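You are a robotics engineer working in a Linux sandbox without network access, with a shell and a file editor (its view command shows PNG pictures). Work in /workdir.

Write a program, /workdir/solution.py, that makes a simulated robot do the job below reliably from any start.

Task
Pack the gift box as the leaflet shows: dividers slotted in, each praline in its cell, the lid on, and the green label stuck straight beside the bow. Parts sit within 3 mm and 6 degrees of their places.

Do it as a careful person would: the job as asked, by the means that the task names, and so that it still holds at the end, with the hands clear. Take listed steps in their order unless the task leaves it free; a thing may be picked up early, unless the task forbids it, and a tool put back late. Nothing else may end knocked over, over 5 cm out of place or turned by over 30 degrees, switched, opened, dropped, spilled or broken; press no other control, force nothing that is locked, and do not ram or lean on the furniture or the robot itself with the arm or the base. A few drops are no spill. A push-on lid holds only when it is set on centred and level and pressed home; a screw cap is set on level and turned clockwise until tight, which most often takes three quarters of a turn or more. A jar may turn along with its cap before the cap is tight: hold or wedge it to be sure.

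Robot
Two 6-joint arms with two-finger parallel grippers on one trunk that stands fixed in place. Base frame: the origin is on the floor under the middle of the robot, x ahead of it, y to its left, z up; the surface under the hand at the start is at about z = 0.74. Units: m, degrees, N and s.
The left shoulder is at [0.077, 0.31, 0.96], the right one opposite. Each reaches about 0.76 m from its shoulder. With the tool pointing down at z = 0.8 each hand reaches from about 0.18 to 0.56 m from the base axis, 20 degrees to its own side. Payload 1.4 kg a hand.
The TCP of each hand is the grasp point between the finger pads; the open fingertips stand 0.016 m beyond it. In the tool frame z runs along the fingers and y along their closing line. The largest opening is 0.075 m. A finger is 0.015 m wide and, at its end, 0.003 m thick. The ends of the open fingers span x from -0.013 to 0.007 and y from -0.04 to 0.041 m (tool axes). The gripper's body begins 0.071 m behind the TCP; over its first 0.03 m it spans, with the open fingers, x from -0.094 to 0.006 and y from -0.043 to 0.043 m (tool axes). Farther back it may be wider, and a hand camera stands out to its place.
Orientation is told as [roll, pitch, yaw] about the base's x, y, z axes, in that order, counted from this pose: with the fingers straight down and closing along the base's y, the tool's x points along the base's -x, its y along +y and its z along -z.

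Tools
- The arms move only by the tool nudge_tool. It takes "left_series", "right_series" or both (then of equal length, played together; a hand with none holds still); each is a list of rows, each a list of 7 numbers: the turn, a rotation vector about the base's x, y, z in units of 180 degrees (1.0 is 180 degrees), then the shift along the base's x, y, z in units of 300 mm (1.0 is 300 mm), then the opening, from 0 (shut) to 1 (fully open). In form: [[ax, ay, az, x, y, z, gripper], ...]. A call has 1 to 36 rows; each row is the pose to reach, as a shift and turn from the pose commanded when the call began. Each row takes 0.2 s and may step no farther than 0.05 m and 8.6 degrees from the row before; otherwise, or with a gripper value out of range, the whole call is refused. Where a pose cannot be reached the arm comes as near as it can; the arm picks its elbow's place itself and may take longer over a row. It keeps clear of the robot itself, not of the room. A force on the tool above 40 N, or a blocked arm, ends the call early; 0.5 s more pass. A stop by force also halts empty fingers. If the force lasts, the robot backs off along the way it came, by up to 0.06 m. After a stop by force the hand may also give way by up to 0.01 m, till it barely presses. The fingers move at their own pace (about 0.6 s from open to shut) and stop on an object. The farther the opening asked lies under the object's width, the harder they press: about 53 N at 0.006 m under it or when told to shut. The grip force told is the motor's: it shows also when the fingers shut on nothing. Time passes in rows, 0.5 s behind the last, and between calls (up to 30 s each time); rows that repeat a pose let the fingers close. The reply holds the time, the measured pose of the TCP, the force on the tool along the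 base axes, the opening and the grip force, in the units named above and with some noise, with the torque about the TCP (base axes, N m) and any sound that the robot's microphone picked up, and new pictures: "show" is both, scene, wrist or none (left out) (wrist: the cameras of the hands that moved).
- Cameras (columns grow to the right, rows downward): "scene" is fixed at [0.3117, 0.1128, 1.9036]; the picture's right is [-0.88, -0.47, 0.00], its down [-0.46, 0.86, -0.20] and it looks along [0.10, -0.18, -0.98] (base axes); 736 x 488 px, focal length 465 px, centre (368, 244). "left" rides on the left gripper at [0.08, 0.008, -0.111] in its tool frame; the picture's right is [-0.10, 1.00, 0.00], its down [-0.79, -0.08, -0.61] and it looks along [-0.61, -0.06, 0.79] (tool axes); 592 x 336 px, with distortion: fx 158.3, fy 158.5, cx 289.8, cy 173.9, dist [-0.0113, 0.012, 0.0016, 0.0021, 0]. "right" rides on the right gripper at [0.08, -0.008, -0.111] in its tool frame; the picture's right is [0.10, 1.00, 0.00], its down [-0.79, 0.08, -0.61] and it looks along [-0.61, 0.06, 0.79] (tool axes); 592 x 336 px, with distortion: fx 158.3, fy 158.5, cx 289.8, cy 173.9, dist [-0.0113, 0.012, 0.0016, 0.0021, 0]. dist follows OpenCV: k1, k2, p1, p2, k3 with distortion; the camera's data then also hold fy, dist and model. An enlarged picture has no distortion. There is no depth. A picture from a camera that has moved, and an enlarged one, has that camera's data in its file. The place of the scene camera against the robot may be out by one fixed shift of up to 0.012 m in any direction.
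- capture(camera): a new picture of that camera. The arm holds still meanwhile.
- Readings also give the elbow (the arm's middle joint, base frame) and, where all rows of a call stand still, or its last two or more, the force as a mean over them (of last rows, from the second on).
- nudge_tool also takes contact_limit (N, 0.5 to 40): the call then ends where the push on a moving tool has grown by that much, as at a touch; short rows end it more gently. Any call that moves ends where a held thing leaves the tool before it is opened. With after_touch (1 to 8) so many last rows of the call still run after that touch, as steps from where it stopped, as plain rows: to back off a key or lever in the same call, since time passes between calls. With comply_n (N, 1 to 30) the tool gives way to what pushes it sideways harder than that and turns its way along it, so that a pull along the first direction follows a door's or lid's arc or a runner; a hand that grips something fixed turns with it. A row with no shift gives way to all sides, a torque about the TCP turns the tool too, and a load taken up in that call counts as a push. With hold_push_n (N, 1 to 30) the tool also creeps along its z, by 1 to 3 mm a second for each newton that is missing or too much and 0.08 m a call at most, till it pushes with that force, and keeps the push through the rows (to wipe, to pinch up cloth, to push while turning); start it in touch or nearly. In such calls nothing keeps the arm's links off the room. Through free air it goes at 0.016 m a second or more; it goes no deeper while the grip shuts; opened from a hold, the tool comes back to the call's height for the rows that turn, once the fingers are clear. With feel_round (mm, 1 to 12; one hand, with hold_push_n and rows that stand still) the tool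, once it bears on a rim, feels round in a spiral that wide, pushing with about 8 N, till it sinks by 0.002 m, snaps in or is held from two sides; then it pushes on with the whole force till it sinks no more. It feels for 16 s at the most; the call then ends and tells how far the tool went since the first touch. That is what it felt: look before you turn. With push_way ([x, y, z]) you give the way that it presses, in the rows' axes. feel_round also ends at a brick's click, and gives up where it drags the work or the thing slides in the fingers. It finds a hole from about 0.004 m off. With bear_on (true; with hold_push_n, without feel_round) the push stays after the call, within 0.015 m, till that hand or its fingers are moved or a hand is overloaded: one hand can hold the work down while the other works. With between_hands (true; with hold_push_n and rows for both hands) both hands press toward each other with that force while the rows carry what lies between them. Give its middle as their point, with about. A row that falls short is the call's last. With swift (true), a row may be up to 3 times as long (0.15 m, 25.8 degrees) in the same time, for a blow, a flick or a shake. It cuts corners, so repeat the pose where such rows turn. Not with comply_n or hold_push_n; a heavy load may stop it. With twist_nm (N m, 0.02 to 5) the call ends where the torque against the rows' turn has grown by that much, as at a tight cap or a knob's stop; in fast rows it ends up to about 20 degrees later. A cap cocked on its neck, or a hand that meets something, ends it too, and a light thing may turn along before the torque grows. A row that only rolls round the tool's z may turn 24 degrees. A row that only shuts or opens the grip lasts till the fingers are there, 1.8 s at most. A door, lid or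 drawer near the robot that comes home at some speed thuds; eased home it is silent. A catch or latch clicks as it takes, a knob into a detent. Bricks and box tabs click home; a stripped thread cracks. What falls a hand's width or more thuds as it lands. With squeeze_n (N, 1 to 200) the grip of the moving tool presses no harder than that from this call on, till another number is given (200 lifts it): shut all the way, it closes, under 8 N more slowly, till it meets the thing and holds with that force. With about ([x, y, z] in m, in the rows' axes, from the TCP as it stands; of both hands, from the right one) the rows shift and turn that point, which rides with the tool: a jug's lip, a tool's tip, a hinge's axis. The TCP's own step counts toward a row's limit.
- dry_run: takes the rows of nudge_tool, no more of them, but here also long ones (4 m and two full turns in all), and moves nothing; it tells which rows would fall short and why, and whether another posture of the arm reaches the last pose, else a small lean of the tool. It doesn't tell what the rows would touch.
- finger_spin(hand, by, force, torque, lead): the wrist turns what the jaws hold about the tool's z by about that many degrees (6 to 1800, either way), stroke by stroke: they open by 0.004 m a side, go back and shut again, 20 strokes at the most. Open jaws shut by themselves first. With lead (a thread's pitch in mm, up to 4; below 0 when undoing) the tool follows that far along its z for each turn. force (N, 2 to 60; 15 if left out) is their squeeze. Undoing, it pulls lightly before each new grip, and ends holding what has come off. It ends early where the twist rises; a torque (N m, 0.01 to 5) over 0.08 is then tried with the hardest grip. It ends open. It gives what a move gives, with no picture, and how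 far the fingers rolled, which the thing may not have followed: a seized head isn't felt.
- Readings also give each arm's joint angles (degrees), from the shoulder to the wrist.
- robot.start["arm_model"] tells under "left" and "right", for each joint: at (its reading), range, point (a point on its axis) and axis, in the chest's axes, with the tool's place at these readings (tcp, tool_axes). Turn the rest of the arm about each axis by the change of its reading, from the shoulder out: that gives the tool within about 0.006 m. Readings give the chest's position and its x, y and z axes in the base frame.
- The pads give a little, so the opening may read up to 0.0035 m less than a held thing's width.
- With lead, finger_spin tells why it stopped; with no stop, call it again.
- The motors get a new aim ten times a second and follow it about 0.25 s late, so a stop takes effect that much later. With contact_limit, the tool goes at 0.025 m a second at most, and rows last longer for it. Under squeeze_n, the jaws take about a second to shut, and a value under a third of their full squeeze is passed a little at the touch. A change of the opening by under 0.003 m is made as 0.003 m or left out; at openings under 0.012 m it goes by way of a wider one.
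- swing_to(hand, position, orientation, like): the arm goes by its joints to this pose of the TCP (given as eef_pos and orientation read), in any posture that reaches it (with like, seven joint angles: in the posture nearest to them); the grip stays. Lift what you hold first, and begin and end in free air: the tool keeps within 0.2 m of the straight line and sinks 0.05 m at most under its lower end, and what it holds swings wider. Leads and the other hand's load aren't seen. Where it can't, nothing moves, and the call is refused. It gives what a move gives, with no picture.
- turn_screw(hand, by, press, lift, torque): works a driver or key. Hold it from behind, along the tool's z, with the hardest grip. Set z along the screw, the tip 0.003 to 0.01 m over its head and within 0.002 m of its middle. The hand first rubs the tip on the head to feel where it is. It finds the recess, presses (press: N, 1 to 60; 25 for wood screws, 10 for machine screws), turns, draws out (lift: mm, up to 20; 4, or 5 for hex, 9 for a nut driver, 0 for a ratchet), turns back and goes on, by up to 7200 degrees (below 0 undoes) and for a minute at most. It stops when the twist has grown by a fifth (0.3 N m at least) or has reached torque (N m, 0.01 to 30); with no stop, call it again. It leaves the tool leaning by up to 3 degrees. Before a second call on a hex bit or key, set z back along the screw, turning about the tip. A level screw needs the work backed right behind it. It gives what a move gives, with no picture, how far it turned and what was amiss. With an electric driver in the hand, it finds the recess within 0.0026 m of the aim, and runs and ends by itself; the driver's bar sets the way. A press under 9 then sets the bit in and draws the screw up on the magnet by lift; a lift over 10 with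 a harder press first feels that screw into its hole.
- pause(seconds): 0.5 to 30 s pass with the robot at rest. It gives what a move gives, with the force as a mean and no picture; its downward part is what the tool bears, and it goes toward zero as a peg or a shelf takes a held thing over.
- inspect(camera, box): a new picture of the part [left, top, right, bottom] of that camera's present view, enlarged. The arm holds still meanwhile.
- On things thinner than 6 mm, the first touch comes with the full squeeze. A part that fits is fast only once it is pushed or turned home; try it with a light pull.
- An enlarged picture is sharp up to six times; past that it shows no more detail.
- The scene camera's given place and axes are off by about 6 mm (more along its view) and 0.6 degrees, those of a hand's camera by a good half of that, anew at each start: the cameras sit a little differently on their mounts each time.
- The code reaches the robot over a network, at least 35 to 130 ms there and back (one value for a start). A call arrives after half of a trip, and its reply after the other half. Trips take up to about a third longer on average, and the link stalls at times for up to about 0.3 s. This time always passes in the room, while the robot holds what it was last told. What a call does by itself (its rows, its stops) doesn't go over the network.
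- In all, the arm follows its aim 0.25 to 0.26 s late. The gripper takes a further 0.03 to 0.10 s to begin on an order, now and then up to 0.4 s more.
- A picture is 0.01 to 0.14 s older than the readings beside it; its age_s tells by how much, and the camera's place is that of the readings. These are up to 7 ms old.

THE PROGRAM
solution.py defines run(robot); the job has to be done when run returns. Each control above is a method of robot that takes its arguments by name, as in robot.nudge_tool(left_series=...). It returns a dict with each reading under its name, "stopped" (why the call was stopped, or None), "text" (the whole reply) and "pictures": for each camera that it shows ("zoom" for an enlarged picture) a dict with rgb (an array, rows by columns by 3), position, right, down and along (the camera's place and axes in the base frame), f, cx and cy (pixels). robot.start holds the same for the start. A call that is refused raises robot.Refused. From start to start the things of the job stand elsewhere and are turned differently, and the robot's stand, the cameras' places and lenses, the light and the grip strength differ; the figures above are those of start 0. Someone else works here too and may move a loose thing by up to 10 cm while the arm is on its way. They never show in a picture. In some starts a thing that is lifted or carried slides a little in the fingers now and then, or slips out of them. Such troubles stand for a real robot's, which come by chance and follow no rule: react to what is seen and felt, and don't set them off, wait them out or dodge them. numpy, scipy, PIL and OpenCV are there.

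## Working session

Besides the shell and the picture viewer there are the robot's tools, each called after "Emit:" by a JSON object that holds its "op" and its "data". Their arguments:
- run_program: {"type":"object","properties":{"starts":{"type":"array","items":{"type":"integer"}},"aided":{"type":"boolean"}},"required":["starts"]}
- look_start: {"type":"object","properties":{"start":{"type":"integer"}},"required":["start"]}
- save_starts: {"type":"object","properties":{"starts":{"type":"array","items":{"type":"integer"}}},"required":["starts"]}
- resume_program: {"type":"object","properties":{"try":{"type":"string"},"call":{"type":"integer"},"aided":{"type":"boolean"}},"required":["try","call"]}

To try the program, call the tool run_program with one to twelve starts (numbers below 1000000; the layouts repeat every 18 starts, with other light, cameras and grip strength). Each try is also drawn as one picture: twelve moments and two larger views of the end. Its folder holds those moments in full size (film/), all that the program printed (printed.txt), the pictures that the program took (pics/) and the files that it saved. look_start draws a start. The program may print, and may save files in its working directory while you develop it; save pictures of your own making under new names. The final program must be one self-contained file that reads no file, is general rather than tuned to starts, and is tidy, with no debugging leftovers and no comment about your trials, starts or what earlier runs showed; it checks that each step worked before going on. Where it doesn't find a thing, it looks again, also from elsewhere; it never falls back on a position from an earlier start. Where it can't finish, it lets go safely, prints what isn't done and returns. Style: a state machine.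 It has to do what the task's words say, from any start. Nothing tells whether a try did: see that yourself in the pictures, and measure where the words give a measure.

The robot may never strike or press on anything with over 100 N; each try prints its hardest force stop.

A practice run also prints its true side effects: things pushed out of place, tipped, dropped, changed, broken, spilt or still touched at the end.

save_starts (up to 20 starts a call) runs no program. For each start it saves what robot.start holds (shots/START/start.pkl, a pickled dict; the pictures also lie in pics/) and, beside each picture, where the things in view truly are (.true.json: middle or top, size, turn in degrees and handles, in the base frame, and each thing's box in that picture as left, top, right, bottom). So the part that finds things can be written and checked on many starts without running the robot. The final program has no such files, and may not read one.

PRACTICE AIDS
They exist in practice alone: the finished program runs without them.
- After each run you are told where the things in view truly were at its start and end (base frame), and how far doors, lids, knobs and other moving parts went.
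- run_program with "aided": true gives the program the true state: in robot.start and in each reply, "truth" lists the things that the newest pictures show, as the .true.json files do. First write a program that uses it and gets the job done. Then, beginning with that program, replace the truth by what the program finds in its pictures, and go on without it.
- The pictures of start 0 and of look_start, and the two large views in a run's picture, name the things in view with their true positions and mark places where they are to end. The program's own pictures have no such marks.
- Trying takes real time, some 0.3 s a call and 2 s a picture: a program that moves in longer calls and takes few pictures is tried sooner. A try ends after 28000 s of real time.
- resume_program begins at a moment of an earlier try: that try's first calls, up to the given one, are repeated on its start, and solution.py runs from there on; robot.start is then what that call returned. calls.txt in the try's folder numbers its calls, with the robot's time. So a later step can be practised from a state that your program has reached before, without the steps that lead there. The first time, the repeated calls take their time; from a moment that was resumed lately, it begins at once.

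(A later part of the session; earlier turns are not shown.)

```bash
cd /workdir; cat src/h_job.py | sed -n 1,420p
```

```text
# ---------------------------------------------------------------------------- the job

WORK_POSE = (0.355, -0.16, 150)
SHOW_POINT, STAGE = (0.37, -0.15, 0.855), (0.31, 0.03)
WALL_OPENING, PLATE_OPENING, PRALINE_OPENING, CELL_OPENING = 0.016, 0.02, 0.044, 0.028
DIVIDER_GRIP, CELL_GRIP, PRALINE_SQUEEZE = 0.0085, 0.012, 3
LABEL_OPENING, DAB_OPENING, LABEL_SLOPE = 0.03, 0.022, 25
EASY_REACH = 0.66
ATTEMPTS = 10


def pinch(arm, thickness, what, force=200):
    """Shuts the fingers on a thing. The pads give, so the opening reads less than its thickness."""
    width = arm.close(force)
    LOG("pinch", width)  #DEV
    if not max(0.25 * thickness, thickness - 0.013) < width < 1.02 * thickness + 0.001:
        raise Setback("the fingers missed the " + what)


def lookout(arm, praline, grip):
    """The pose above a grip from which a praline is measured. The camera must not see it too flat."""
    return raised(grounded(praline.pose) @ grip, max(0.03, 0.09 - (grip @ arm.mount)[2, 3]))


class Packer(Workplace):
    """The states of the job. Each does one step, checks it and returns the next state."""

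    def __init__(self, robot):
        super().__init__(robot)
        self.box_place = self.rack_home = self.label_place = self.lost = None
        self.rack_pulled = self.closed = self.label_laid = self.labelled = False
        self.unchecked, self.tries = [], Counter()
        self.drift = np.array([0, 0.0008])

    def undone(self):
        """The steps of the leaflet that are still to do."""
        steps = [("slot in a divider", divider in self.slotted) for divider in DIVIDERS]
        steps += [("pack a %s praline" % cell.kind.name, cell in self.packed) for cell in CELLS]
        steps += [("put the lid on", self.closed), ("stick the label on", self.labelled)]
        return [step for step, done in steps if not done]

    def start(self):
        for arm in (self.left, self.right):
            arm.swing(resting_pose(arm))
        self.parked = {"left", "right"}
        return self.choose

    def choose(self):
        """Goes on with what a hand holds, or else with the first thing that is not done."""
        if self.missing and not (self.load and self.load.thing is self.missing):
            return self.look_again
        if self.load:
            carriers = {BOX: self.set_box, LID: self.set_lid, LABEL: self.aim_label}
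            carriers.update(dict.fromkeys(DIVIDERS, self.show_divider))
            return carriers.get(self.load.thing, self.place_praline if self.load.goal is not None else self.stage_praline)
        for wanted, state in ((not self.right.calibrated, self.calibrate_right),
                              (LID not in self.known and not self.closed, self.survey_near),
                              (self.unchecked, self.check_praline),
                              (self.lost, self.search_praline),
                              (PACKAGE in self.known and not self.closed, self.check_lid),
                              (self.box_astray(), self.take_box),
                              (not self.left.calibrated, self.calibrate_left),
                              (len(self.slotted) < len(DIVIDERS), self.take_divider),
                              (LABEL not in self.known and not self.closed, self.survey_far),
                              (len(self.packed) < len(CELLS), self.take_praline),
                              (not self.closed, self.take_lid),
                              (not self.labelled, self.press_label if self.label_laid else self.take_label)):
            if wanted:
                return state
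        return self.finish

    def recover(self):
        """Lifts the hands off the work after a setback. A hand keeps what it still holds."""
        for arm in (self.right, self.left):
            if arm.name in self.parked:
                continue
            arm.send([arm.command] * 4)
            if self.load and self.load.arm is arm and not self.load.present:
                self.note_loss()
            if arm.grip == 0 and not (self.load and self.load.arm is arm):
                arm.open_to(arm.opening + 0.004)
            arm.line(raised(arm.pose, np.clip(0.83 - arm.pose[2, 3], 0.005, 0.05)), step=0.006, free=False)
        return self.choose

    def note_loss(self):
        """Notes where to look for what has slipped out of the fingers. It may have moved packed pralines."""
        thing, frame, self.load = self.load.thing, self.load.pose, None
        if thing in (BOX, LID):
            self.unchecked += self.packed
            self.known[thing], self.missing = at((*frame[:2, 3], TABLE), level(frame)), thing
        elif isinstance(thing, Praline):
            self.lost = thing, frame[:3, 3]

    def look_again(self):
        self.find(self.missing)
        return self.choose

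    def finish(self):
        """Sets down what a hand still holds, clears the hands away and tells what is not done."""
        if self.load:
            load, spot = self.load, self.free_spot(self.load)
            self.travel(load.arm, load.tool(raised(spot, 0.02)))
            load.arm.line(load.tool(spot), step=0.004, free=False)
            self.let_go(load.arm, load.width + 0.012)
        for arm in (self.right, self.left):
            self.park(arm)

    def free_spot(self, load):
        """A place on the table with room for what a hand holds."""
        solids, arm = self.solids(load.thing), load.arm
        frames = [(np.hypot(x - load.pose[0, 3], y - load.pose[1, 3]), at((x, y, TABLE), level(load.pose)))
                  for x, y in product(np.arange(0.25, 0.6, 0.04), np.arange(-0.4, 0.45, 0.04))]
        return cheapest(frames, lambda frame: self.cost(arm, load.tool(raised(frame, 0.01)), PLATE_OPENING, solids[1:])
                        + crowding(clearance(frame, footprint(load.thing), solids[1:]), 0.02), "set the part down")

    # ------------------------------------------------------------------------ getting ready

    def calibrate_right(self):
        self.calibrate(self.right)
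        return self.choose

    def calibrate_left(self):
        self.calibrate(self.left)
        return self.choose

    def survey_near(self):
        self.rack_home = self.find(RACK)
        for point in ((0.3, -0.03), (0.46, 0.0)):
            self.note_pralines(self.overview(self.right, point))
        self.find(LID)
        return self.choose

    def survey_far(self):
        self.find(LABEL)
        for point in LOOKOUTS[Praline][:4]:
            self.note_pralines(self.overview(self.left, point))
        LOG([(p.kind.name[0], V(p.pose)[:2]) for p in self.loose])  #DEV
        return self.choose

    def box_astray(self):
        """Whether the open box is still to be brought to its working place, or has left it."""
        if self.box_place is None or BOX not in self.known:
            return not self.closed
        distance, angle = gap(self.known[BOX], self.box_place)
        return distance > 0.035 or angle > 12

    def take_box(self):
        """Takes the box by a wall to carry it to a free place that suits both arms."""
        arm, box, solids = self.right, self.known[BOX], self.solids(BOX)
        x, y, yaw = WORK_POSE
        places = [(norm([dx / 0.04, dy / 0.05, turn / 20]) ** 2, pose((x + dx, y + dy, TABLE), UP * (yaw + turn)))
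                  for dx, dy, turn in product(np.arange(-0.015, 0.05, 0.015), np.arange(-0.06, 0.1, 0.015), range(-10, 31, 10))]
        obstacles = self.solids(BOX, *self.packed)[1:]
        place = cheapest(places, lambda frame: 3 * crowding(clearance(frame, footprint(BOX), obstacles), 0.05),
                         "find room for the box")
        spots, depth = ((0,), 0.007) if self.slotted else ((-PITCH / 2, PITCH / 2), 0.012)
        grips = [(tilt / 60, shift(y=side * (BOX_WIDTH - WALL) / 2) @ plate_grip(along, BOX_HEIGHT - depth, tilt, turn), place @ rot_z(flip))
                 for side, along, tilt, turn, flip in product((-1, 1), spots, range(0, 41, 10), (0, 180), (0,) if self.slotted else (0, 180))]
        grip, goal = cheapest(grips, lambda grip, goal: sum(self.cost(arm, frame @ grip, WALL_OPENING, solids, 0.004)
                                                            for frame in (box, goal)), "take the box")
        self.approach(arm, BOX, grip, WALL_OPENING)
        pinch(arm, WALL, "box")
        self.load, self.box_place = Load(arm, BOX, inv(grip), goal), place
        return self.set_box

    def set_box(self):
        arm, load = self.right, self.load
        self.travel(arm, load.tool(raised(load.goal, 0.012)), 0.79)
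        self.known[BOX] = load.pose
        self.measure(arm, BOX)
        arm.line(load.goal @ inv(self.known[BOX]) @ arm.pose, step=0.004, free=False)
        self.known[BOX] = self.box_place
        self.let_go(arm, WALL_OPENING)
        self.unchecked += self.packed
        self.measure(arm, BOX)
        return self.choose

    # ------------------------------------------------------------------------ dividers

    def divider_grip(self, divider, rack):
        """The best way to move a divider: (cost, (grip, its place in the box's frame))."""
        arm, solids = self.right, self.solids(divider)
        spots = (-PITCH / 2, PITCH / 2) if divider is LONG_DIVIDER else (-0.016, -0.012, 0.012, 0.016)
        grips = [(tilt, plate_grip(along, DIVIDER_GRIP, tilt, turn))
                 for along, tilt, turn in product(spots, range(-10, 36, 5), (0, 180))]
        options = [(abs(tilt) / 40 + arm.model.strain(rack @ divider.slot @ grip), grip, divider.place @ rot_z(flip))
                   for tilt, grip in grips for flip in (0, 180)]
        return best_of(options, lambda grip, place: self.cost(arm, self.known[BOX] @ place @ grip, 0.008, solids, 0.005))

    def take_divider(self):
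        """Draws the next divider out of the rack; a rack that was pulled near is first pushed back with it."""
        arm, divider, rack = self.right, DIVIDERS[len(self.slotted)], self.known[RACK]
        push_back = self.rack_pulled and divider is not LONG_DIVIDER
        cost, way = self.divider_grip(divider, self.rack_home if push_back else rack)
        LOG("divider", round(cost, 2))  #DEV
        if cost > 2 and push_back:
            self.rack_home = blend(self.rack_home, rack, 0.25)
            raise Setback("the rack cannot be pushed all the way back")
        if cost > 2:
            return self.pull_rack
        grip, place = way
        self.approach(arm, RACK, divider.slot @ grip, PLATE_OPENING)
        pinch(arm, DIVIDER_THICKNESS, "divider")
        if push_back:
            self.slide_rack(self.rack_home)
            self.rack_pulled = False
        self.load = Load(arm, divider, inv(grip), place)
        arm.line(raised(arm.pose, 0.012), step=0.003, free=False)
        return self.show_divider

    def slide_rack(self, goal):
        """Slides the rack by the divider in the fingers. The arm yields to its friction, so it aims further."""
        arm, aim = self.right, self.right.pose
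        held = inv(aim) @ self.known[RACK]
        for _ in range(4):
            left = (goal[:3, 3] - self.known[RACK][:3, 3]) * (1, 1, 0)
            LOG("rack left", left * 1e3, arm.readings["right_ft_force"])  #DEV
            if norm(left) < 0.007:
                break
            aim = pose(left) @ aim
            if gap(aim, pose(left) @ arm.pose)[0] > 0.025:
                break
            arm.line(aim, step=0.005, free=False)
            self.known[RACK] = arm.pose @ held
            self.measure(arm, RACK)
        arm.line(arm.pose, free=False)

    def pull_rack(self):
        """Pulls the rack by a short divider, just far enough to bring the next divider within reach."""
        arm, rack, solids = self.right, level(self.known[RACK]), self.solids(RACK)[1:]
        wanted, *others = DIVIDERS[len(self.slotted):]
        ways = [(other, *self.divider_grip(other, rack)) for other in others]
        grip = cheapest([(cost + 30 * abs(other.slot[1, 3]), other.slot @ way[0]) for other, cost, way in ways if way],
                        lambda _: 0, "reach the rack")
        goals = [(np.hypot(x, y) / 0.1, rack @ shift(x, y)) for x, y in product(np.arange(-0.12, -0.02, 0.015), np.arange(-0.06, 0.07, 0.02))]
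        goal = cheapest(goals, lambda goal: self.divider_grip(wanted, goal @ shift(0.008))[0] + arm.model.strain(goal @ grip)
                        + crowding(clearance(goal, footprint(RACK), solids), 0.02), "bring the rack within reach")
        LOG("pull", V(inv(rack) @ goal))  #DEV
        self.approach(arm, RACK, grip, PLATE_OPENING)
        pinch(arm, DIVIDER_THICKNESS, "divider")
        self.rack_pulled = wanted is LONG_DIVIDER
        self.slide_rack(goal)
        self.let_go(arm, PLATE_OPENING)
        self.measure(arm, RACK)
        return self.choose

    def show_divider(self):
        """The left camera measures from the side how the divider sits in the right hand."""
        arm, eye, load, divider = self.right, self.left, self.load, self.load.thing
        point = np.array(SHOW_POINT)
        sideways = [(0, load.tool(pose(point, UP * (eye.model.azimuth(point) + turn)))) for turn in (-90, 90)]
        self.travel(arm, cheapest(sideways, arm.model.strain, "show a divider"))
        self.travel(eye, eye.facing(point, 64) @ shift(0.035, 0, -0.15), alone=False)
        view = eye.look(apply(load.pose, cuboid(*divider.size)), 0.02)
        plate = track(view, divider.edges, load.pose, (0.01, 0.006, 0.01, 1, 10, 2), (40, 24, 12, 6, 3, 2))
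        fingers = track(view, pinching_edges, at(load.tool(plate.pose)[:3, 3], arm.pose),
                        (0.008, 0.0003, 0.008, 0.2, 1, 0.2), (20, 12, 6, 3, 2))
        grip = inv(plate.pose) @ fingers.pose
        LOG("shown %.2f %.2f" % (plate.share, fingers.share), V(grip @ load.held), V(inv(arm.pose) @ fingers.pose))  #DEV
        if min(plate.share, fingers.share) < 0.5:
            raise Setback("the divider is not seen clearly in the fingers")
        load.held = inv(at(grip[:3, 3] * (1, 0, 1), rot_y(rotation_vector(grip @ load.held)[1]) @ inv(load.held)))
        return self.insert_divider

    def insert_divider(self):
        """Dips one end under the rim, feels the wall with it and slides the divider down into its guides."""
        arm, load, divider = self.right, self.load, self.load.thing
        way = np.sign(apply(inv(load.held), arm.mount[:3, 3])[0])
        outward = -np.sign(apply(inv(self.known[BOX] @ load.goal), arm.model.shoulder)[1])
        rise, dip = (14, 5) if divider is LONG_DIVIDER else (6.5, 3)

        def tool(push, depth, rise=0, side=0):
            """Millimetres: the leading end's push and depth under the rim, the other end's rise, the side step."""
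            end = shift(way * (divider.length / 2 + push / 1e3), outward * side / 1e3, BOX_HEIGHT - FLOOR - depth / 1e3)
            slant = rot_y(way * np.degrees(rise / 1e3 / divider.length))
            return load.tool(self.known[BOX] @ load.goal @ end @ slant @ shift(-way * divider.length / 2))

        def standing():
            return (inv(self.known[BOX] @ load.goal) @ load.pose)[:3, 3]
        if divider is LONG_DIVIDER:
            self.hover(arm, BOX, lambda: tool(40, -25, rise))
        self.hover(arm, BOX, lambda: tool(-4, -12, rise))
        arm.settle(tool(-4, -5, rise), 0.0008)
        arm.line(tool(-4, dip, rise), tool(2.5, dip, rise), tool(2.5, 6, 2), step=0.002, free=False)
        self.measure(arm, BOX)
        push = way * standing()[0] * 1e3 - 0.3
        # Pressing down bends the arm outward, so the divider enters the guides' funnels from the inner side.
        arm.settle(tool(push, 7, side=-1.5), 0.0006, 0.001, 4)
        LOG("entered", V(inv(self.known[BOX] @ load.goal) @ load.pose), way, outward)  #DEV
        arm.line(tool(push, 12, side=-1.5), tool(push, 19, side=1), step=0.0008, free=False)
        LOG("swept", V(inv(self.known[BOX] @ load.goal) @ load.pose), arm.readings["right_ft_force"])  #DEV
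        for depth, allowed in ((22, 0.008), (30, 0.004)):
            arm.line(tool(push, depth), step=0.003, free=False)
            LOG("height", V(inv(self.known[BOX] @ load.goal) @ load.pose), arm.readings["right_ft_force"])  #DEV
            if standing()[2] > allowed:
                raise Setback("a divider stands %.0f mm high" % (standing()[2] * 1e3))
        self.let_go(arm, 0.008)
        self.slotted.append(divider)
        return self.choose

    # ------------------------------------------------------------------------ pralines

    def open_cells(self):
        """The empty cells of the row that is being filled."""
        empty = [cell for cell in CELLS if cell not in self.packed]
        return {cell.kind: cell for cell in empty if cell.pose[1, 3] == empty[0].pose[1, 3]}

    def access(self, arm, praline, grip, opening, solids):
        """What it costs to get at a loose praline with this grip, and to see it on the way."""
        frame, above = grounded(praline.pose), lookout(arm, praline, grip)
        sight = np.linspace(frame[:3, 3] + UP * 0.02, (above @ arm.mount)[:3, 3], 8)[2:]
        hidden = min(solid.distance(sight).min() for solid in solids) < 0.013
        failures = sum(distance < 0.04 and angle < 25 for distance, angle in (gap(above, tool) for tool in self.blind))
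        closing = np.vstack([hand_spheres(part * opening) for part in (1, 0.85, 0.7, 0.55)])
        return crowding(clearance(frame @ grip, closing, solids), 0.007) + 3 * hidden + 2 * failures

    def fetch_grip(self, arm, praline):
        """The best grip to bring a loose praline near: (cost, (grip, no place in the box))."""
        solids, kind, frame = self.solids(praline), praline.kind, praline.pose
        radial = arm.model.azimuth(frame[:3, 3]) - yaw_of(frame)
        directions = np.arange(90, 450, kind.flats) if kind.flats else radial + np.arange(-90, 91, 15)
        grips = [(abs(tilt - 15) / 40 + abs(wrap(direction - radial)) / 150, round_grip(direction, tilt, 0.007))
                 for direction, tilt in product(directions, range(0, 51, 5))]
        return best_of([(cost + arm.model.strain(frame @ grip), grip, None) for cost, grip in grips],
                       lambda grip, _: self.access(arm, praline, grip, PRALINE_OPENING, solids))

    def raking_grip(self, arm, praline):
        """The best way to lay the shut fingers over a praline's far edge: (cost, (grip, the pull))."""
        solids, frame, pulls = self.solids(praline), grounded(praline.pose), []
        azimuth = arm.model.azimuth(frame[:3, 3])
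        for turn, length in product(range(-60, 61, 20), (0.03, 0.045, 0.06)):
            pull = pose(apply(rot_z(azimuth + turn), (-length, 0, 0)))
            path = np.linspace(frame[:3, 3], (pull @ frame)[:3, 3], 4)[1:]
            room = min(solid.distance(path).min() for solid in solids[1:]) - Praline.size[0] / 2
            pulls.append((abs(turn) / 100 + crowding(room, 0.02) + max(arm.model.radius(path[-1]) - EASY_REACH, 0) / 0.03, pull))
        grips = [((0.02 - beyond) / 0.01 + abs(abs(roll) - 90) / 60, hook_grip(azimuth - yaw_of(frame) + turn, tilt, roll, beyond))
                 for turn, tilt, roll, beyond in product(range(-20, 21, 10), range(54, 76, 3), (-105, -90, -75, 75, 90, 105),
                                                         (0.018, 0.012, 0.005))]
        grips = [(cost + arm.model.strain(frame @ grip), grip) for cost, grip in grips]
        return best_of([(cost + extra, grip, pull) for cost, grip in grips for extra, pull in pulls],
                       lambda grip, pull: self.access(arm, praline, grip, 0.0, solids)
                       + self.cost(arm, pull @ frame @ grip, 0.0, solids), 0.3)

    def packing_grip(self, arm, praline):
        """The best grip to put a praline into its cell: (cost, (grip, its place in the box's frame))."""
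        solids, kind, box = self.solids(praline), praline.kind, self.known[BOX]
        cell, options = self.open_cells()[kind], []
        for direction, tilt in product((-90, 90), (10, 15, 20, 25)):
            grip = round_grip(direction, tilt, CELL_GRIP)
            placing = abs(tilt - 15) / 20 + arm.model.strain(box @ cell.pose @ grip)
            options += [(placing + arm.model.strain(praline.pose @ rot_z(turn) @ grip), rot_z(turn) @ grip, cell.pose @ rot_z(-turn))
                        for turn in np.arange(0, 360 * np.isfinite(placing), kind.period or 15)]
        return best_of([(cost + abs(wrap(heading(-(praline.pose @ grip)[:3, 0]) - arm.model.azimuth(praline.pose[:3, 3]))) / 150, grip, place)
                        for cost, grip, place in options],
                       lambda grip, _: self.access(arm, praline, grip, PRALINE_OPENING, solids))

    def take_praline(self):
        """Takes a staged praline for its cell, or else the handiest one that the row needs."""
        needed = [praline for praline in self.loose if praline.kind in self.open_cells()]
        if not needed:
            return self.search_praline
        options = [(arm.model.radius(praline.pose[:3, 3]) / 0.1 + extra, arm, praline, plan)
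                   for praline in needed for arm in (self.left, self.right)
                   for extra, plan in ((0, self.fetch_grip), (6, self.raking_grip))]
        options += [(-9, self.right, praline, self.packing_grip) for praline in needed if praline.staged]
        arm, praline, plan = cheapest(options, lambda arm, praline, plan: plan(arm, praline)[0], "reach a praline")
        if plan == self.raking_grip:
            return partial(self.rake_praline, arm, praline)
        grip, place = self.close_in(arm, praline, plan, PRALINE_OPENING)
        arm.line(raised(praline.pose @ grip, 0.02), raised(praline.pose @ grip, 0.001), step=0.008)
        arm.settle(praline.pose @ grip, 0.001, 0.0015, 3)
        pinch(arm, praline.kind.width, "praline", PRALINE_SQUEEZE)
        self.loose.remove(praline)
        held = inv(grip)
        held[::2, 3] = (inv(arm.pose) @ praline.pose)[::2, 3]
        self.load = Load(arm, praline, held, place)
        return self.choose

    def close_in(self, arm, praline, plan, opening):
        """Hovers over a loose praline until a look shows it under the fingers. Returns the planned way."""
        arm.grip, way = opening / FULL_OPENING, None
        for _ in range(6):
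            cost, way = (cost, way) if way else plan(arm, praline)
            if not way:
                raise Setback("there is no grip on the %s praline" % praline.kind.name)
            self.travel(arm, lookout(arm, praline, way[0]), 0.79)
            moved = self.measure_praline(arm, praline)
            distance, angle = gap(arm.pose, lookout(arm, praline, way[0]))
            if angle > 12 or self.cost(arm, grounded(praline.pose) @ way[0], opening, self.solids(praline), 0.007) > cost + 0.5:
                way = None
            elif moved < 0.012 and distance < 0.02:
                LOG("take", arm.name, plan.__name__, "%.2f" % cost, V(way[0]))  #DEV
                return way
        raise Setback("the %s praline keeps moving" % praline.kind.name)

    def rake_praline(self, arm, praline):
        """Draws a praline that offers no grip to a better place with the fingertips."""
        grip, pull = self.close_in(arm, praline, self.raking_grip, 0.0)
        target = praline.pose @ grip
        arm.settle(raised(target, 0.015), 0.002, 0.003, 3)
        arm.line(target, pull @ target, step=0.003, free=False)
        LOG("raked", V(pull), V(inv(pull @ target) @ arm.pose), arm.readings[arm.name + "_ft_force"])  #DEV
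        arm.line(raised(arm.pose, 0.035), step=0.008)
        before, praline.pose = praline.pose, pull @ praline.pose
        self.measure_praline(arm, praline)
        if gap(before, praline.pose)[0] < 0.01:
            raise Setback("the %s praline does not come nearer" % praline.kind.name)
        return self.choose

    def look_down(self, frame, height):
        """Brings the right camera straight over a place in the box, and measures the box."""
        arm, solids = self.right, self.solids()
        leans = [(abs(tilt + 15) / 20, rot_z(turn) @ rot_y(-tilt) @ FINGERS_DOWN)
                 for turn, tilt in product((-110, -90, -70, 70, 90, 110), range(-20, 6, 5))]
        above = cheapest([(cost, frame @ pose(UP * height - apply(lean, arm.mount[:3, 3])) @ lean) for cost, lean in leans],
                         lambda tool: self.cost(arm, self.known[BOX] @ tool, CELL_OPENING, solids), "look into the box")
        self.hover(arm, BOX, lambda: self.known[BOX] @ above)
```

```bash
cd /workdir; cat src/h_job.py | sed -n 420,778p
```

```text
    def search_box(self, kinds):
        """Looks for a stray praline of these kinds in the cells and on top of them."""
        self.right.grip = 1.0
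        self.look_down(np.eye(4), 0.21)
        box = self.known[BOX]
        view = self.right.look(apply(box, BOX.corners), 0.03)
        for kind in kinds:
            for _, point in kind.spots(view, around(box[:3, 3], 0.14)):
                fit = kind.locate(view, point, box[2, 3] + np.array([FLOOR, 0.014, 0.026]), (0.008, 0.008, 0.005, 8, 8))
                place = inv(box) @ fit.pose
                cell = min(CELLS, key=lambda cell: norm(cell.pose[:2, 3] - place[:2, 3]))
                LOG("stray", kind.name, "%.2f" % fit.share, V(place), CELLS.index(cell))  #DEV
                off = norm(cell.pose[:2, 3] - place[:2, 3])
                if fit.share < 0.4 or off > 0.03 or (cell in self.packed and cell.kind is kind and off < 0.007):
                    continue
                if place[2, 3] > 0.013 or cell in self.packed:
                    self.loose.append(Praline(kind, level(fit.pose)))
                else:
                    self.unchecked.append(cell if cell.kind is kind else Praline(kind, cell.pose))
                return True
        return False

    def search_praline(self):
        """Looks for missing pralines: in the box, where one was lost, and then all over the table."""
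        def count(kind):
            return sum(praline.kind is kind for praline in self.loose + self.packed)
        wanted = [self.lost[0].kind] if self.lost else list(self.open_cells())
        before = sum(map(count, wanted))
        found = self.search_box(wanted)
        for point in ([self.lost[1]] if self.lost else []) + list(LOOKOUTS[Praline]):
            if found:
                self.lost = None
                return self.choose
            self.note_pralines(self.overview(self.arm_for(point), point))
            found = sum(map(count, wanted)) > before
        raise Setback("a praline is not to be seen")

    def stage_praline(self):
        """Sets the praline down on a free spot, turned so that the right hand can pack it."""
        load, solids = self.load, self.solids()
        arm, praline = load.arm, load.thing

        def cost(frame):
            total = self.cost(arm, load.tool(frame), PRALINE_OPENING, solids)
            return total if np.isinf(total) else total + self.packing_grip(self.right, Praline(praline.kind, frame))[0]
        radial = yaw_of(load.pose) - heading(-arm.pose[:3, 0])
        points = np.array([(x, y, TABLE) for x, y in product(np.arange(0.25, 0.5, 0.03), np.arange(-0.06, 0.16, 0.03))])
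        rooms = np.min([solid.distance(points) for solid in solids[1:]], axis=0) - Praline.size[0] / 2
        frame = cheapest([(norm(point[:2] - STAGE) / 0.1 + crowding(room, 0.045) + abs(turn) / 100,
                           pose(point, UP * (arm.model.azimuth(point) + radial + turn)))
                          for point, room in zip(points, rooms) for turn in range(-90, 91, 15 if praline.kind.flats else 30)],
                         cost, "set a praline down", 0.4)
        LOG("stage", V(frame))  #DEV
        self.travel(arm, load.tool(raised(frame, 0.012)), 0.79)
        arm.line(load.tool(raised(frame, 0.002)), step=0.004, free=False)
        praline.pose, praline.staged = at((*load.pose[:2, 3], TABLE), level(load.pose)), True
        self.loose.append(praline)
        self.let_go(arm, PRALINE_OPENING, 0.03)
        return self.choose

    def place_praline(self):
        """Looks at the box and at the praline in the fingers, and sets the praline into its cell."""
        load, arm, kind = self.load, self.right, self.load.thing.kind
        cell = self.open_cells()[kind]
        self.hover(arm, BOX, lambda: load.tool(raised(self.known[BOX] @ load.goal, BOX_HEIGHT + 0.004)))
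        frame = load.pose @ inv(load.goal) @ cell.pose
        view, spread = arm.look(apply(frame, cuboid(*Praline.size)), 0.02), (0.0005, 0.004, 0.0007, 3, 0.3, 2 if kind.flats else 0.1)
        fit = max((kind.fit(view, frame, spread, on_gold=on_gold) for on_gold in (False, True)), key=lambda fit: fit.share)
        LOG("in hand %.2f" % fit.share, V(inv(frame) @ fit.pose))  #DEV
        if fit.share > 0.35:
            load.held = inv(arm.pose) @ at(fit.pose[:3, 3], load.pose)
        target = load.tool(self.known[BOX] @ shift(*-self.drift, 0.0035) @ load.goal)
        arm.line(raised(target, 0.02), raised(target, 0.001), step=0.005)
        arm.settle(target, 0.0006, 0.0015)
        LOG("release", V(inv(self.known[BOX] @ load.goal) @ load.pose), TRUE(self, cell))  #DEV
        if gap(arm.pose, target)[0] > 0.005:
            raise Setback("the %s praline does not go into its cell" % kind.name)
        # A wider opening would wedge the fingers in the cell.
        self.let_go(arm, CELL_OPENING)
        self.unchecked.append(cell)
        return partial(self.check_praline, learn=0.3)

    def check_praline(self, learn=0.0):
        """Looks straight down into a cell. What a praline just set in is off by corrects the aim for the next."""
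        cell = self.unchecked[0]
        kind = cell.kind
        self.look_down(cell.pose, 0.165)
        frame = self.known[BOX] @ cell.pose
        view = self.right.look(apply(frame, cuboid(*Praline.size)), 0.015)
        fit = kind.fit(view, frame, (0.004, 0.004, 0.0003, 0.3, 0.3, 8 if kind.flats else 0.1), np.arange(0, kind.flats or 1, 15), True)
        off = inv(frame) @ fit.pose
        turn = wrap(yaw_of(off), kind.period or 360)
        LOG("check", kind.name, "%.2f" % fit.share, V(off), TRUE(self, cell))  #DEV
        self.packed = [other for other in self.packed if other is not cell]
        if fit.share < 0.4:
            self.lost = self.unchecked.pop(0), frame[:3, 3]
            raise Setback("the %s praline is not in its cell" % kind.name)
        self.drift += learn * np.clip(off[:2, 3], -0.002, 0.002)
        if cell not in CELLS or abs(turn) > 40:
            return partial(self.lift_praline, off)
        if norm(off[:2, 3]) > min(0.0021 + 0.0002 * self.tries[cell], 0.0028) or abs(turn) > 4:
            return partial(self.centre_praline, off)
        self.packed.append(self.unchecked.pop(0))
        return self.choose

    def pinch_in_cell(self, off):
        """Takes the praline that is being checked by its top. Returns the tool's pose in its frame."""
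        arm, cell = self.right, self.unchecked[0]
        turn = wrap(yaw_of(off), cell.kind.flats) if cell.kind.flats else 0
        # The end walls are higher than the dividers and leave the fingers less room.
        end = np.trunc(cell.pose[0, 3] / (2 * PITCH))
        frame = cell.pose @ pose((np.clip(0.6 * off[0, 3], -0.0008, 0.0008) - 0.0007 * end, off[1, 3], 0), UP * turn)
        grip = cheapest([(abs(tilt - 15) / 20, round_grip(direction, tilt, CELL_GRIP + 0.0015))
                         for direction, tilt in product((-90, 90), (10, 15, 20, 25))],
                        lambda grip: arm.model.strain(self.known[BOX] @ frame @ grip), "reach into a cell")
        self.approach(arm, BOX, frame @ grip, CELL_OPENING - 0.002 * abs(end))
        pinch(arm, cell.kind.width, "praline", PRALINE_SQUEEZE)
        reached = inv(self.known[BOX] @ frame) @ arm.pose
        LOG("in cell", V(reached @ inv(grip)))  #DEV
        return at((grip[0, 3], *reached[1:3, 3]), grip)

    def centre_praline(self, off):
        """Moves a praline that sits badly to the middle of its cell."""
        cell = self.unchecked[0]
        self.tries[cell] += 1
        if self.tries[cell] > 4:
            self.tries[cell] = 3
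            raise Setback("the %s praline does not stay in the middle of its cell" % cell.kind.name)
        grip = self.pinch_in_cell(off)
        self.right.settle(self.known[BOX] @ shift(*-self.drift / 2, 0.0005) @ cell.pose @ grip, 0.0005, 0.0012)
        self.let_go(self.right, self.right.opening + 0.004)
        return self.check_praline

    def lift_praline(self, off):
        """Takes a praline out of a cell in which it does not belong as it is."""
        arm, grip = self.right, self.pinch_in_cell(off)
        kind = self.unchecked.pop(0).kind
        turn = yaw_of(off) - wrap(yaw_of(off), kind.flats) if kind.flats else 0
        self.load = Load(arm, Praline(kind, arm.pose @ inv(grip)), inv(grip) @ rot_z(turn))
        arm.line(raised(arm.pose, 0.03), step=0.005, free=False)
        return self.choose

    # ------------------------------------------------------------------------ lid

    def take_lid(self):
        """Takes the lid by the ends of its bow, in a way that also suits the box."""
        arm, lid, solids = self.right, self.find(LID), self.solids(LID)
        grips = [(tilt / 40, round_grip(direction, tilt, LID_HEIGHT + 0.002), rot_z(flip) @ LID_SEAT)
                 for direction, tilt, flip in product((-90, 90), range(9, 56, 3), (0, 180))]
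        grip, seat = cheapest(grips, lambda grip, seat: self.cost(arm, lid @ grip, FULL_OPENING, solids)
                              + arm.model.strain(self.known[BOX] @ seat @ grip), "take the lid")
        LOG("lid grip", V(grip))  #DEV
        self.approach(arm, LID, grip, FULL_OPENING)
        pinch(arm, BOW, "bow", 25)
        self.load = Load(arm, LID, inv(arm.pose) @ self.known[LID], seat)
        arm.line(raised(arm.pose, 0.02), step=0.004, free=False)
        return self.set_lid

    def set_lid(self):
        """Hooks a far corner of the lid over the box, draws the box into line with it and lowers the rest."""
        arm, load = self.right, self.load
        ways = -np.sign(apply(inv(load.held), arm.mount[:3, 3])[1]) * np.ones(2)
        corner = np.r_[ways * (np.array(LID.size[:2]) / 2 - LID_WALL), 0]

        def tool(draw, depth, rises=(0, 0)):
            """Millimetres: how far the corner is drawn in and lies under the rim, and the other corners over it."""
            place = np.r_[ways * (np.array(BOX.size[:2]) / 2 - draw / 1e3), BOX_HEIGHT - LID_SEAT[2, 3] - depth / 1e3]
            slopes = np.degrees(np.array(rises) / 2e3 / corner[:2])
            return load.tool(self.known[BOX] @ load.goal @ pose(place, (-slopes[1], slopes[0], 0)) @ pose(-corner))
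        self.hover(arm, BOX, lambda: tool(-5, -70, (12, 12)))
        fit = track(arm.look(apply(load.pose, LID.corners), 0.015), lid_edges, load.pose, (0.002, 0.006, 0.006, 6, 1, 1))
        LOG("lid in hand %.2f" % fit.share, V(inv(load.pose) @ fit.pose))  #DEV
        if fit.share < LID.share:
            raise Setback("the lid is not seen clearly in the fingers")
        load.held = inv(arm.pose) @ fit.pose
        arm.line(tool(-5, -6, (12, 12)), step=0.01)
        arm.settle(tool(-5, -4, (12, 12)), 0.001, tries=3)
        arm.line(tool(-5, 8, (12, 12)), tool(2, 8, (12, 12)), step=0.002, free=False)
        arm.line(tool(3, 7, (0, 12)), tool(4, 6), step=0.001, free=False)
        arm.line(tool(3.5, 13), tool(3.5, 21), step=0.002, free=False)
        seated = load.pose
        height = (inv(self.known[BOX] @ load.goal) @ seated)[2, 3]
        LOG("lid rel", V(inv(self.known[BOX] @ load.goal) @ seated), arm.readings["right_ft_force"])  #DEV
        if height > 0.0035:
            raise Setback("the lid stands %.0f mm high" % (height * 1e3))
        arm.line(load.tool(seated), free=False)
        self.known[LID], self.known[PACKAGE] = seated, seated @ inv(load.goal)
        self.let_go(arm, FULL_OPENING, 0.06)
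        return self.check_lid

    def check_lid(self):
        """The ribbon must lie where a lid that is right down on the box has it."""
        view = self.right.look(apply(self.known[PACKAGE], PACKAGE.corners))
        self.measure(self.right, PACKAGE, view)
        seat = self.known[PACKAGE] @ LID_SEAT
        fit = track(view, ribbon_edges, seat, (0.003, 0.002, 0.004, 2, 0.5, 0.5))
        LOG("ribbon %.2f" % fit.share, V(inv(seat) @ fit.pose))  #DEV
        if fit.share < 0.4 or gap(seat, fit.pose)[0] > 0.004:
            self.known[BOX] = self.known.pop(PACKAGE)
            raise Setback("the lid does not sit right")
        del self.known[BOX], self.known[LID]
        self.closed = True
        return self.choose

    # ------------------------------------------------------------------------ label

    def take_label(self):
        """Pinches the end that sticks out of the dispenser and peels the label off upward."""
        arm = self.left
        self.travel(arm, self.viewpoint(arm, self.find(LABEL)[:3, 3], 0.07, 20))
        self.measure(arm, LABEL)
        label = self.known[LABEL] = level(self.known[LABEL])
        grip = cheapest([(abs(pitch - 12) / 20, label_grip(pitch)) for pitch in range(8, 29, 4)],
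                        lambda grip: arm.model.strain(label @ grip) + arm.model.strain(label @ grip @ shift(z=-0.035)),
                        "reach the label")
        arm.grip = LABEL_OPENING / FULL_OPENING
        self.travel(arm, label @ grip @ shift(z=-0.035), 0.84)
        fit = track(arm.look(apply(label, LABEL.corners), 0.025), label_edges, label, [0.004] * 3 + [0.7] * 3, (20, 10, 4, 2))
        LOG("label %.2f" % fit.share, V(inv(label) @ fit.pose), V(grip))  #DEV
        if fit.share < 0.3:
            raise Setback("the label is not where it was")
        target = at(fit.pose[:3, 3], label) @ grip
        arm.line(target, step=0.005)
        arm.settle(target, 0.001, 0.001, 4)
        arm.close()
        self.load = Load(arm, LABEL, inv(label_grip(0)))
        arm.line(raised(arm.pose, 0.03), raised(arm.pose, 0.05), step=0.003, free=False)
        return self.aim_label

    def label_tool(self, height, back=0.0):
        """The left tool with the label sloping down to its far edge, which is this high over its place."""
        far = self.known[PACKAGE] @ self.label_place @ LABEL_FRONT
        return self.load.tool(far @ shift(-back, 0, height) @ rot_y(LABEL_SLOPE) @ inv(LABEL_FRONT))

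    def watch_label(self):
        point = apply(self.known[PACKAGE] @ self.label_place, (0.015, 0, 0))
        self.travel(self.right, self.viewpoint(self.right, point, 0.1, 15, 10), 0.87, alone=False)

    def measure_package(self):
        """Measures the closed box, and by the ribbon how the lid lies within its play. Returns the picture."""
        view = self.right.look(apply(self.known[PACKAGE], PACKAGE.corners))
        self.measure(self.right, PACKAGE, view)
        fit = track(view, ribbon_edges, self.known[PACKAGE] @ LID_SEAT, (0.001, 0.0007, 0.0002, 0.1, 0.1, 0.1), (6, 3, 2))
        LOG("ribbon %.2f" % fit.share, V(inv(self.known[PACKAGE] @ LID_SEAT) @ fit.pose))  #DEV
        if fit.share < 0.4:
            raise Setback("the lid does not sit right")
        self.known[PACKAGE] = fit.pose @ inv(LID_SEAT)
        return view

    def aim_label(self):
        """Steered by the right camera, brings the label's far edge just above its place."""
        arm, eye, load = self.left, self.right, self.load

        def strain(place):
            self.label_place = place
            return arm.model.strain(self.label_tool(0))
        self.label_place = cheapest([(0, rot_z(flip) @ LABEL_PLACE) for flip in (0, 180)], strain, "bring the label to the lid")
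        self.travel(arm, self.label_tool(0.03), 0.84)
        self.watch_label()
        for height in (0.01, 0.003, 0.003, 0.003, 0.003, 0.003):
            self.measure_package()
            fit = track(eye.look(apply(load.pose, LABEL.corners), 0.02), label_edges, load.pose,
                        [0.01] * 3 + [3] * 3, (60, 30, 12, 6, 3, 2))
            LOG("label in hand %.2f" % fit.share, V(inv(load.pose) @ fit.pose))  #DEV
            if fit.share < LABEL.share:
                raise Setback("the label is not seen clearly in the fingers")
            load.held = inv(arm.pose) @ fit.pose
            off = inv(self.known[PACKAGE] @ self.label_place @ LABEL_FRONT) @ load.pose @ LABEL_FRONT
            LOG("off", V(off))  #DEV
            if norm(off[:2, 3]) < 0.0012 and off[2, 3] < 0.005:
                return self.lay_label
            arm.settle(self.label_tool(height), 0.0005, 0.001)
        raise Setback("the label does not come over its place")

    def lay_label(self):
        """Lowers the label step by step. Its far edge slides ahead as it bends, and is steered onto its place."""
        arm, eye, load = self.left, self.right, self.load
        for height, back in ((-0.002, 0.001), (-0.005, 0.0012), (-0.007, 0.0008), *[(-0.007, 0)] * 4):
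            arm.settle(self.label_tool(height, back), 0.0004, 0.001)
            view = self.measure_package()
            far = self.known[PACKAGE] @ self.label_place @ LABEL_FRONT
            fit = track(view, label_front_edges, far @ rot_y(12), (0.003, 0.003, 0.0002, 0.5, 10, 2), (12, 6, 3, 2))
            off, supposed = (inv(far) @ fit.pose)[:2, 3], (inv(far) @ load.pose @ LABEL_FRONT)[:2, 3]
            LOG("far edge %.2f" % fit.share, V(inv(far) @ fit.pose), supposed * 1e3)  #DEV
            if fit.share < 0.5:
                raise Setback("the label's edge is not seen clearly")
            if height <= -0.007 and norm(off) < 0.0007:
                break
            load.held = inv(arm.pose) @ far @ shift(*(off - supposed)) @ inv(far) @ load.pose
        down, *away = [self.label_tool(*way) for way in ((-0.014, 0.0015), (-0.011, 0.0015), (-0.011, 0.028), (0.02, 0.07))]
        # The label's glue holds on to the lower finger, so the other hand keeps the label down.
        self.dab(0.023)
        arm.line(down, step=0.002, free=False)
        arm.grip, self.load, self.label_laid = 0.012 / FULL_OPENING, None, True
        arm.line(*away[:2], step=0.002, free=False)
        arm.line(away[2], step=0.008)
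        return self.press_label

    def dab(self, *spots):
        """Presses the right fingertips on the label at these places along it, and stays on the last one."""
        arm, place = self.right, self.known[PACKAGE] @ self.label_place
        grip = cheapest([(0, plate_grip(0, 0, 25, turn)) for turn in (0, 180)],
                        lambda grip: arm.model.strain(place @ grip), "press the label") @ shift(-0.006, 0, -0.001)
        arm.grip = DAB_OPENING / FULL_OPENING
        for spot in spots:
            tool = place @ shift(spot) @ grip
            arm.line(raised(arm.pose, 0.008), raised(tool, 0.006), step=0.008)
            arm.settle(raised(tool, 0.004), 0.001, 0.002, 2)
            depth = 0.006
            for _ in range(3):
                arm.line(raised(tool, -depth), step=0.003, free=False)
                reached = tool[2, 3] - arm.pose[2, 3]
                if depth - reached > 0.004:
                    break
                depth = reached + 0.006
            LOG("dab", V(inv(place) @ arm.pose @ inv(grip)), arm.readings["right_ft_force"])  #DEV

    def press_label(self):
        arm = self.right
        self.dab(0.008, -0.008, -0.023)
        arm.line(raised(arm.pose, 0.015), raised(arm.pose, 0.04), step=0.008)
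        arm.grip = 1.0
        self.park(self.left)
        return self.check_label

    def check_label(self):
        self.watch_label()
        view = self.measure_package()
        place = self.known[PACKAGE] @ self.label_place
        fit = track(view, label_edges, place, (0.005, 0.005, 0.002, 0.5, 0.5, 5), (30, 12, 6, 3, 2))
        LOG("final %.2f" % fit.share, V(inv(place) @ fit.pose))  #DEV
        FINAL(self)  #DEV
        distance, angle = gap(place, fit.pose)
        if fit.share < LABEL.share:
            raise Setback("the label is not seen on the lid")
        if distance > 0.003 or angle > 6:
            print("The label is stuck %.1f mm and %.0f degrees off its place." % (distance * 1e3, angle))
        self.labelled = True
        return self.choose


def run(robot):
    robot = WATCH(robot)  #DEV
    job = Packer(robot)
    state, setbacks = job.start, Counter()
    job, state = RESUME(robot, job, state)  #DEV
    while state:
        CHECKPOINT(robot, job, state)  #DEV
        try:
            state = state()
        except (Setback, robot.Refused) as trouble:
            LOG("SETBACK", trouble)  #DEV
            stage = len(job.undone())
            setbacks[stage] += 1
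            if setbacks[stage] == ATTEMPTS:
                print("Giving up:", trouble)
            state = job.recover if setbacks[stage] < ATTEMPTS else job.finish if setbacks[stage] < ATTEMPTS + 2 else None
    print("Not done: " + ", ".join(job.undone()) if job.undone() else "The gift box is packed.")
```

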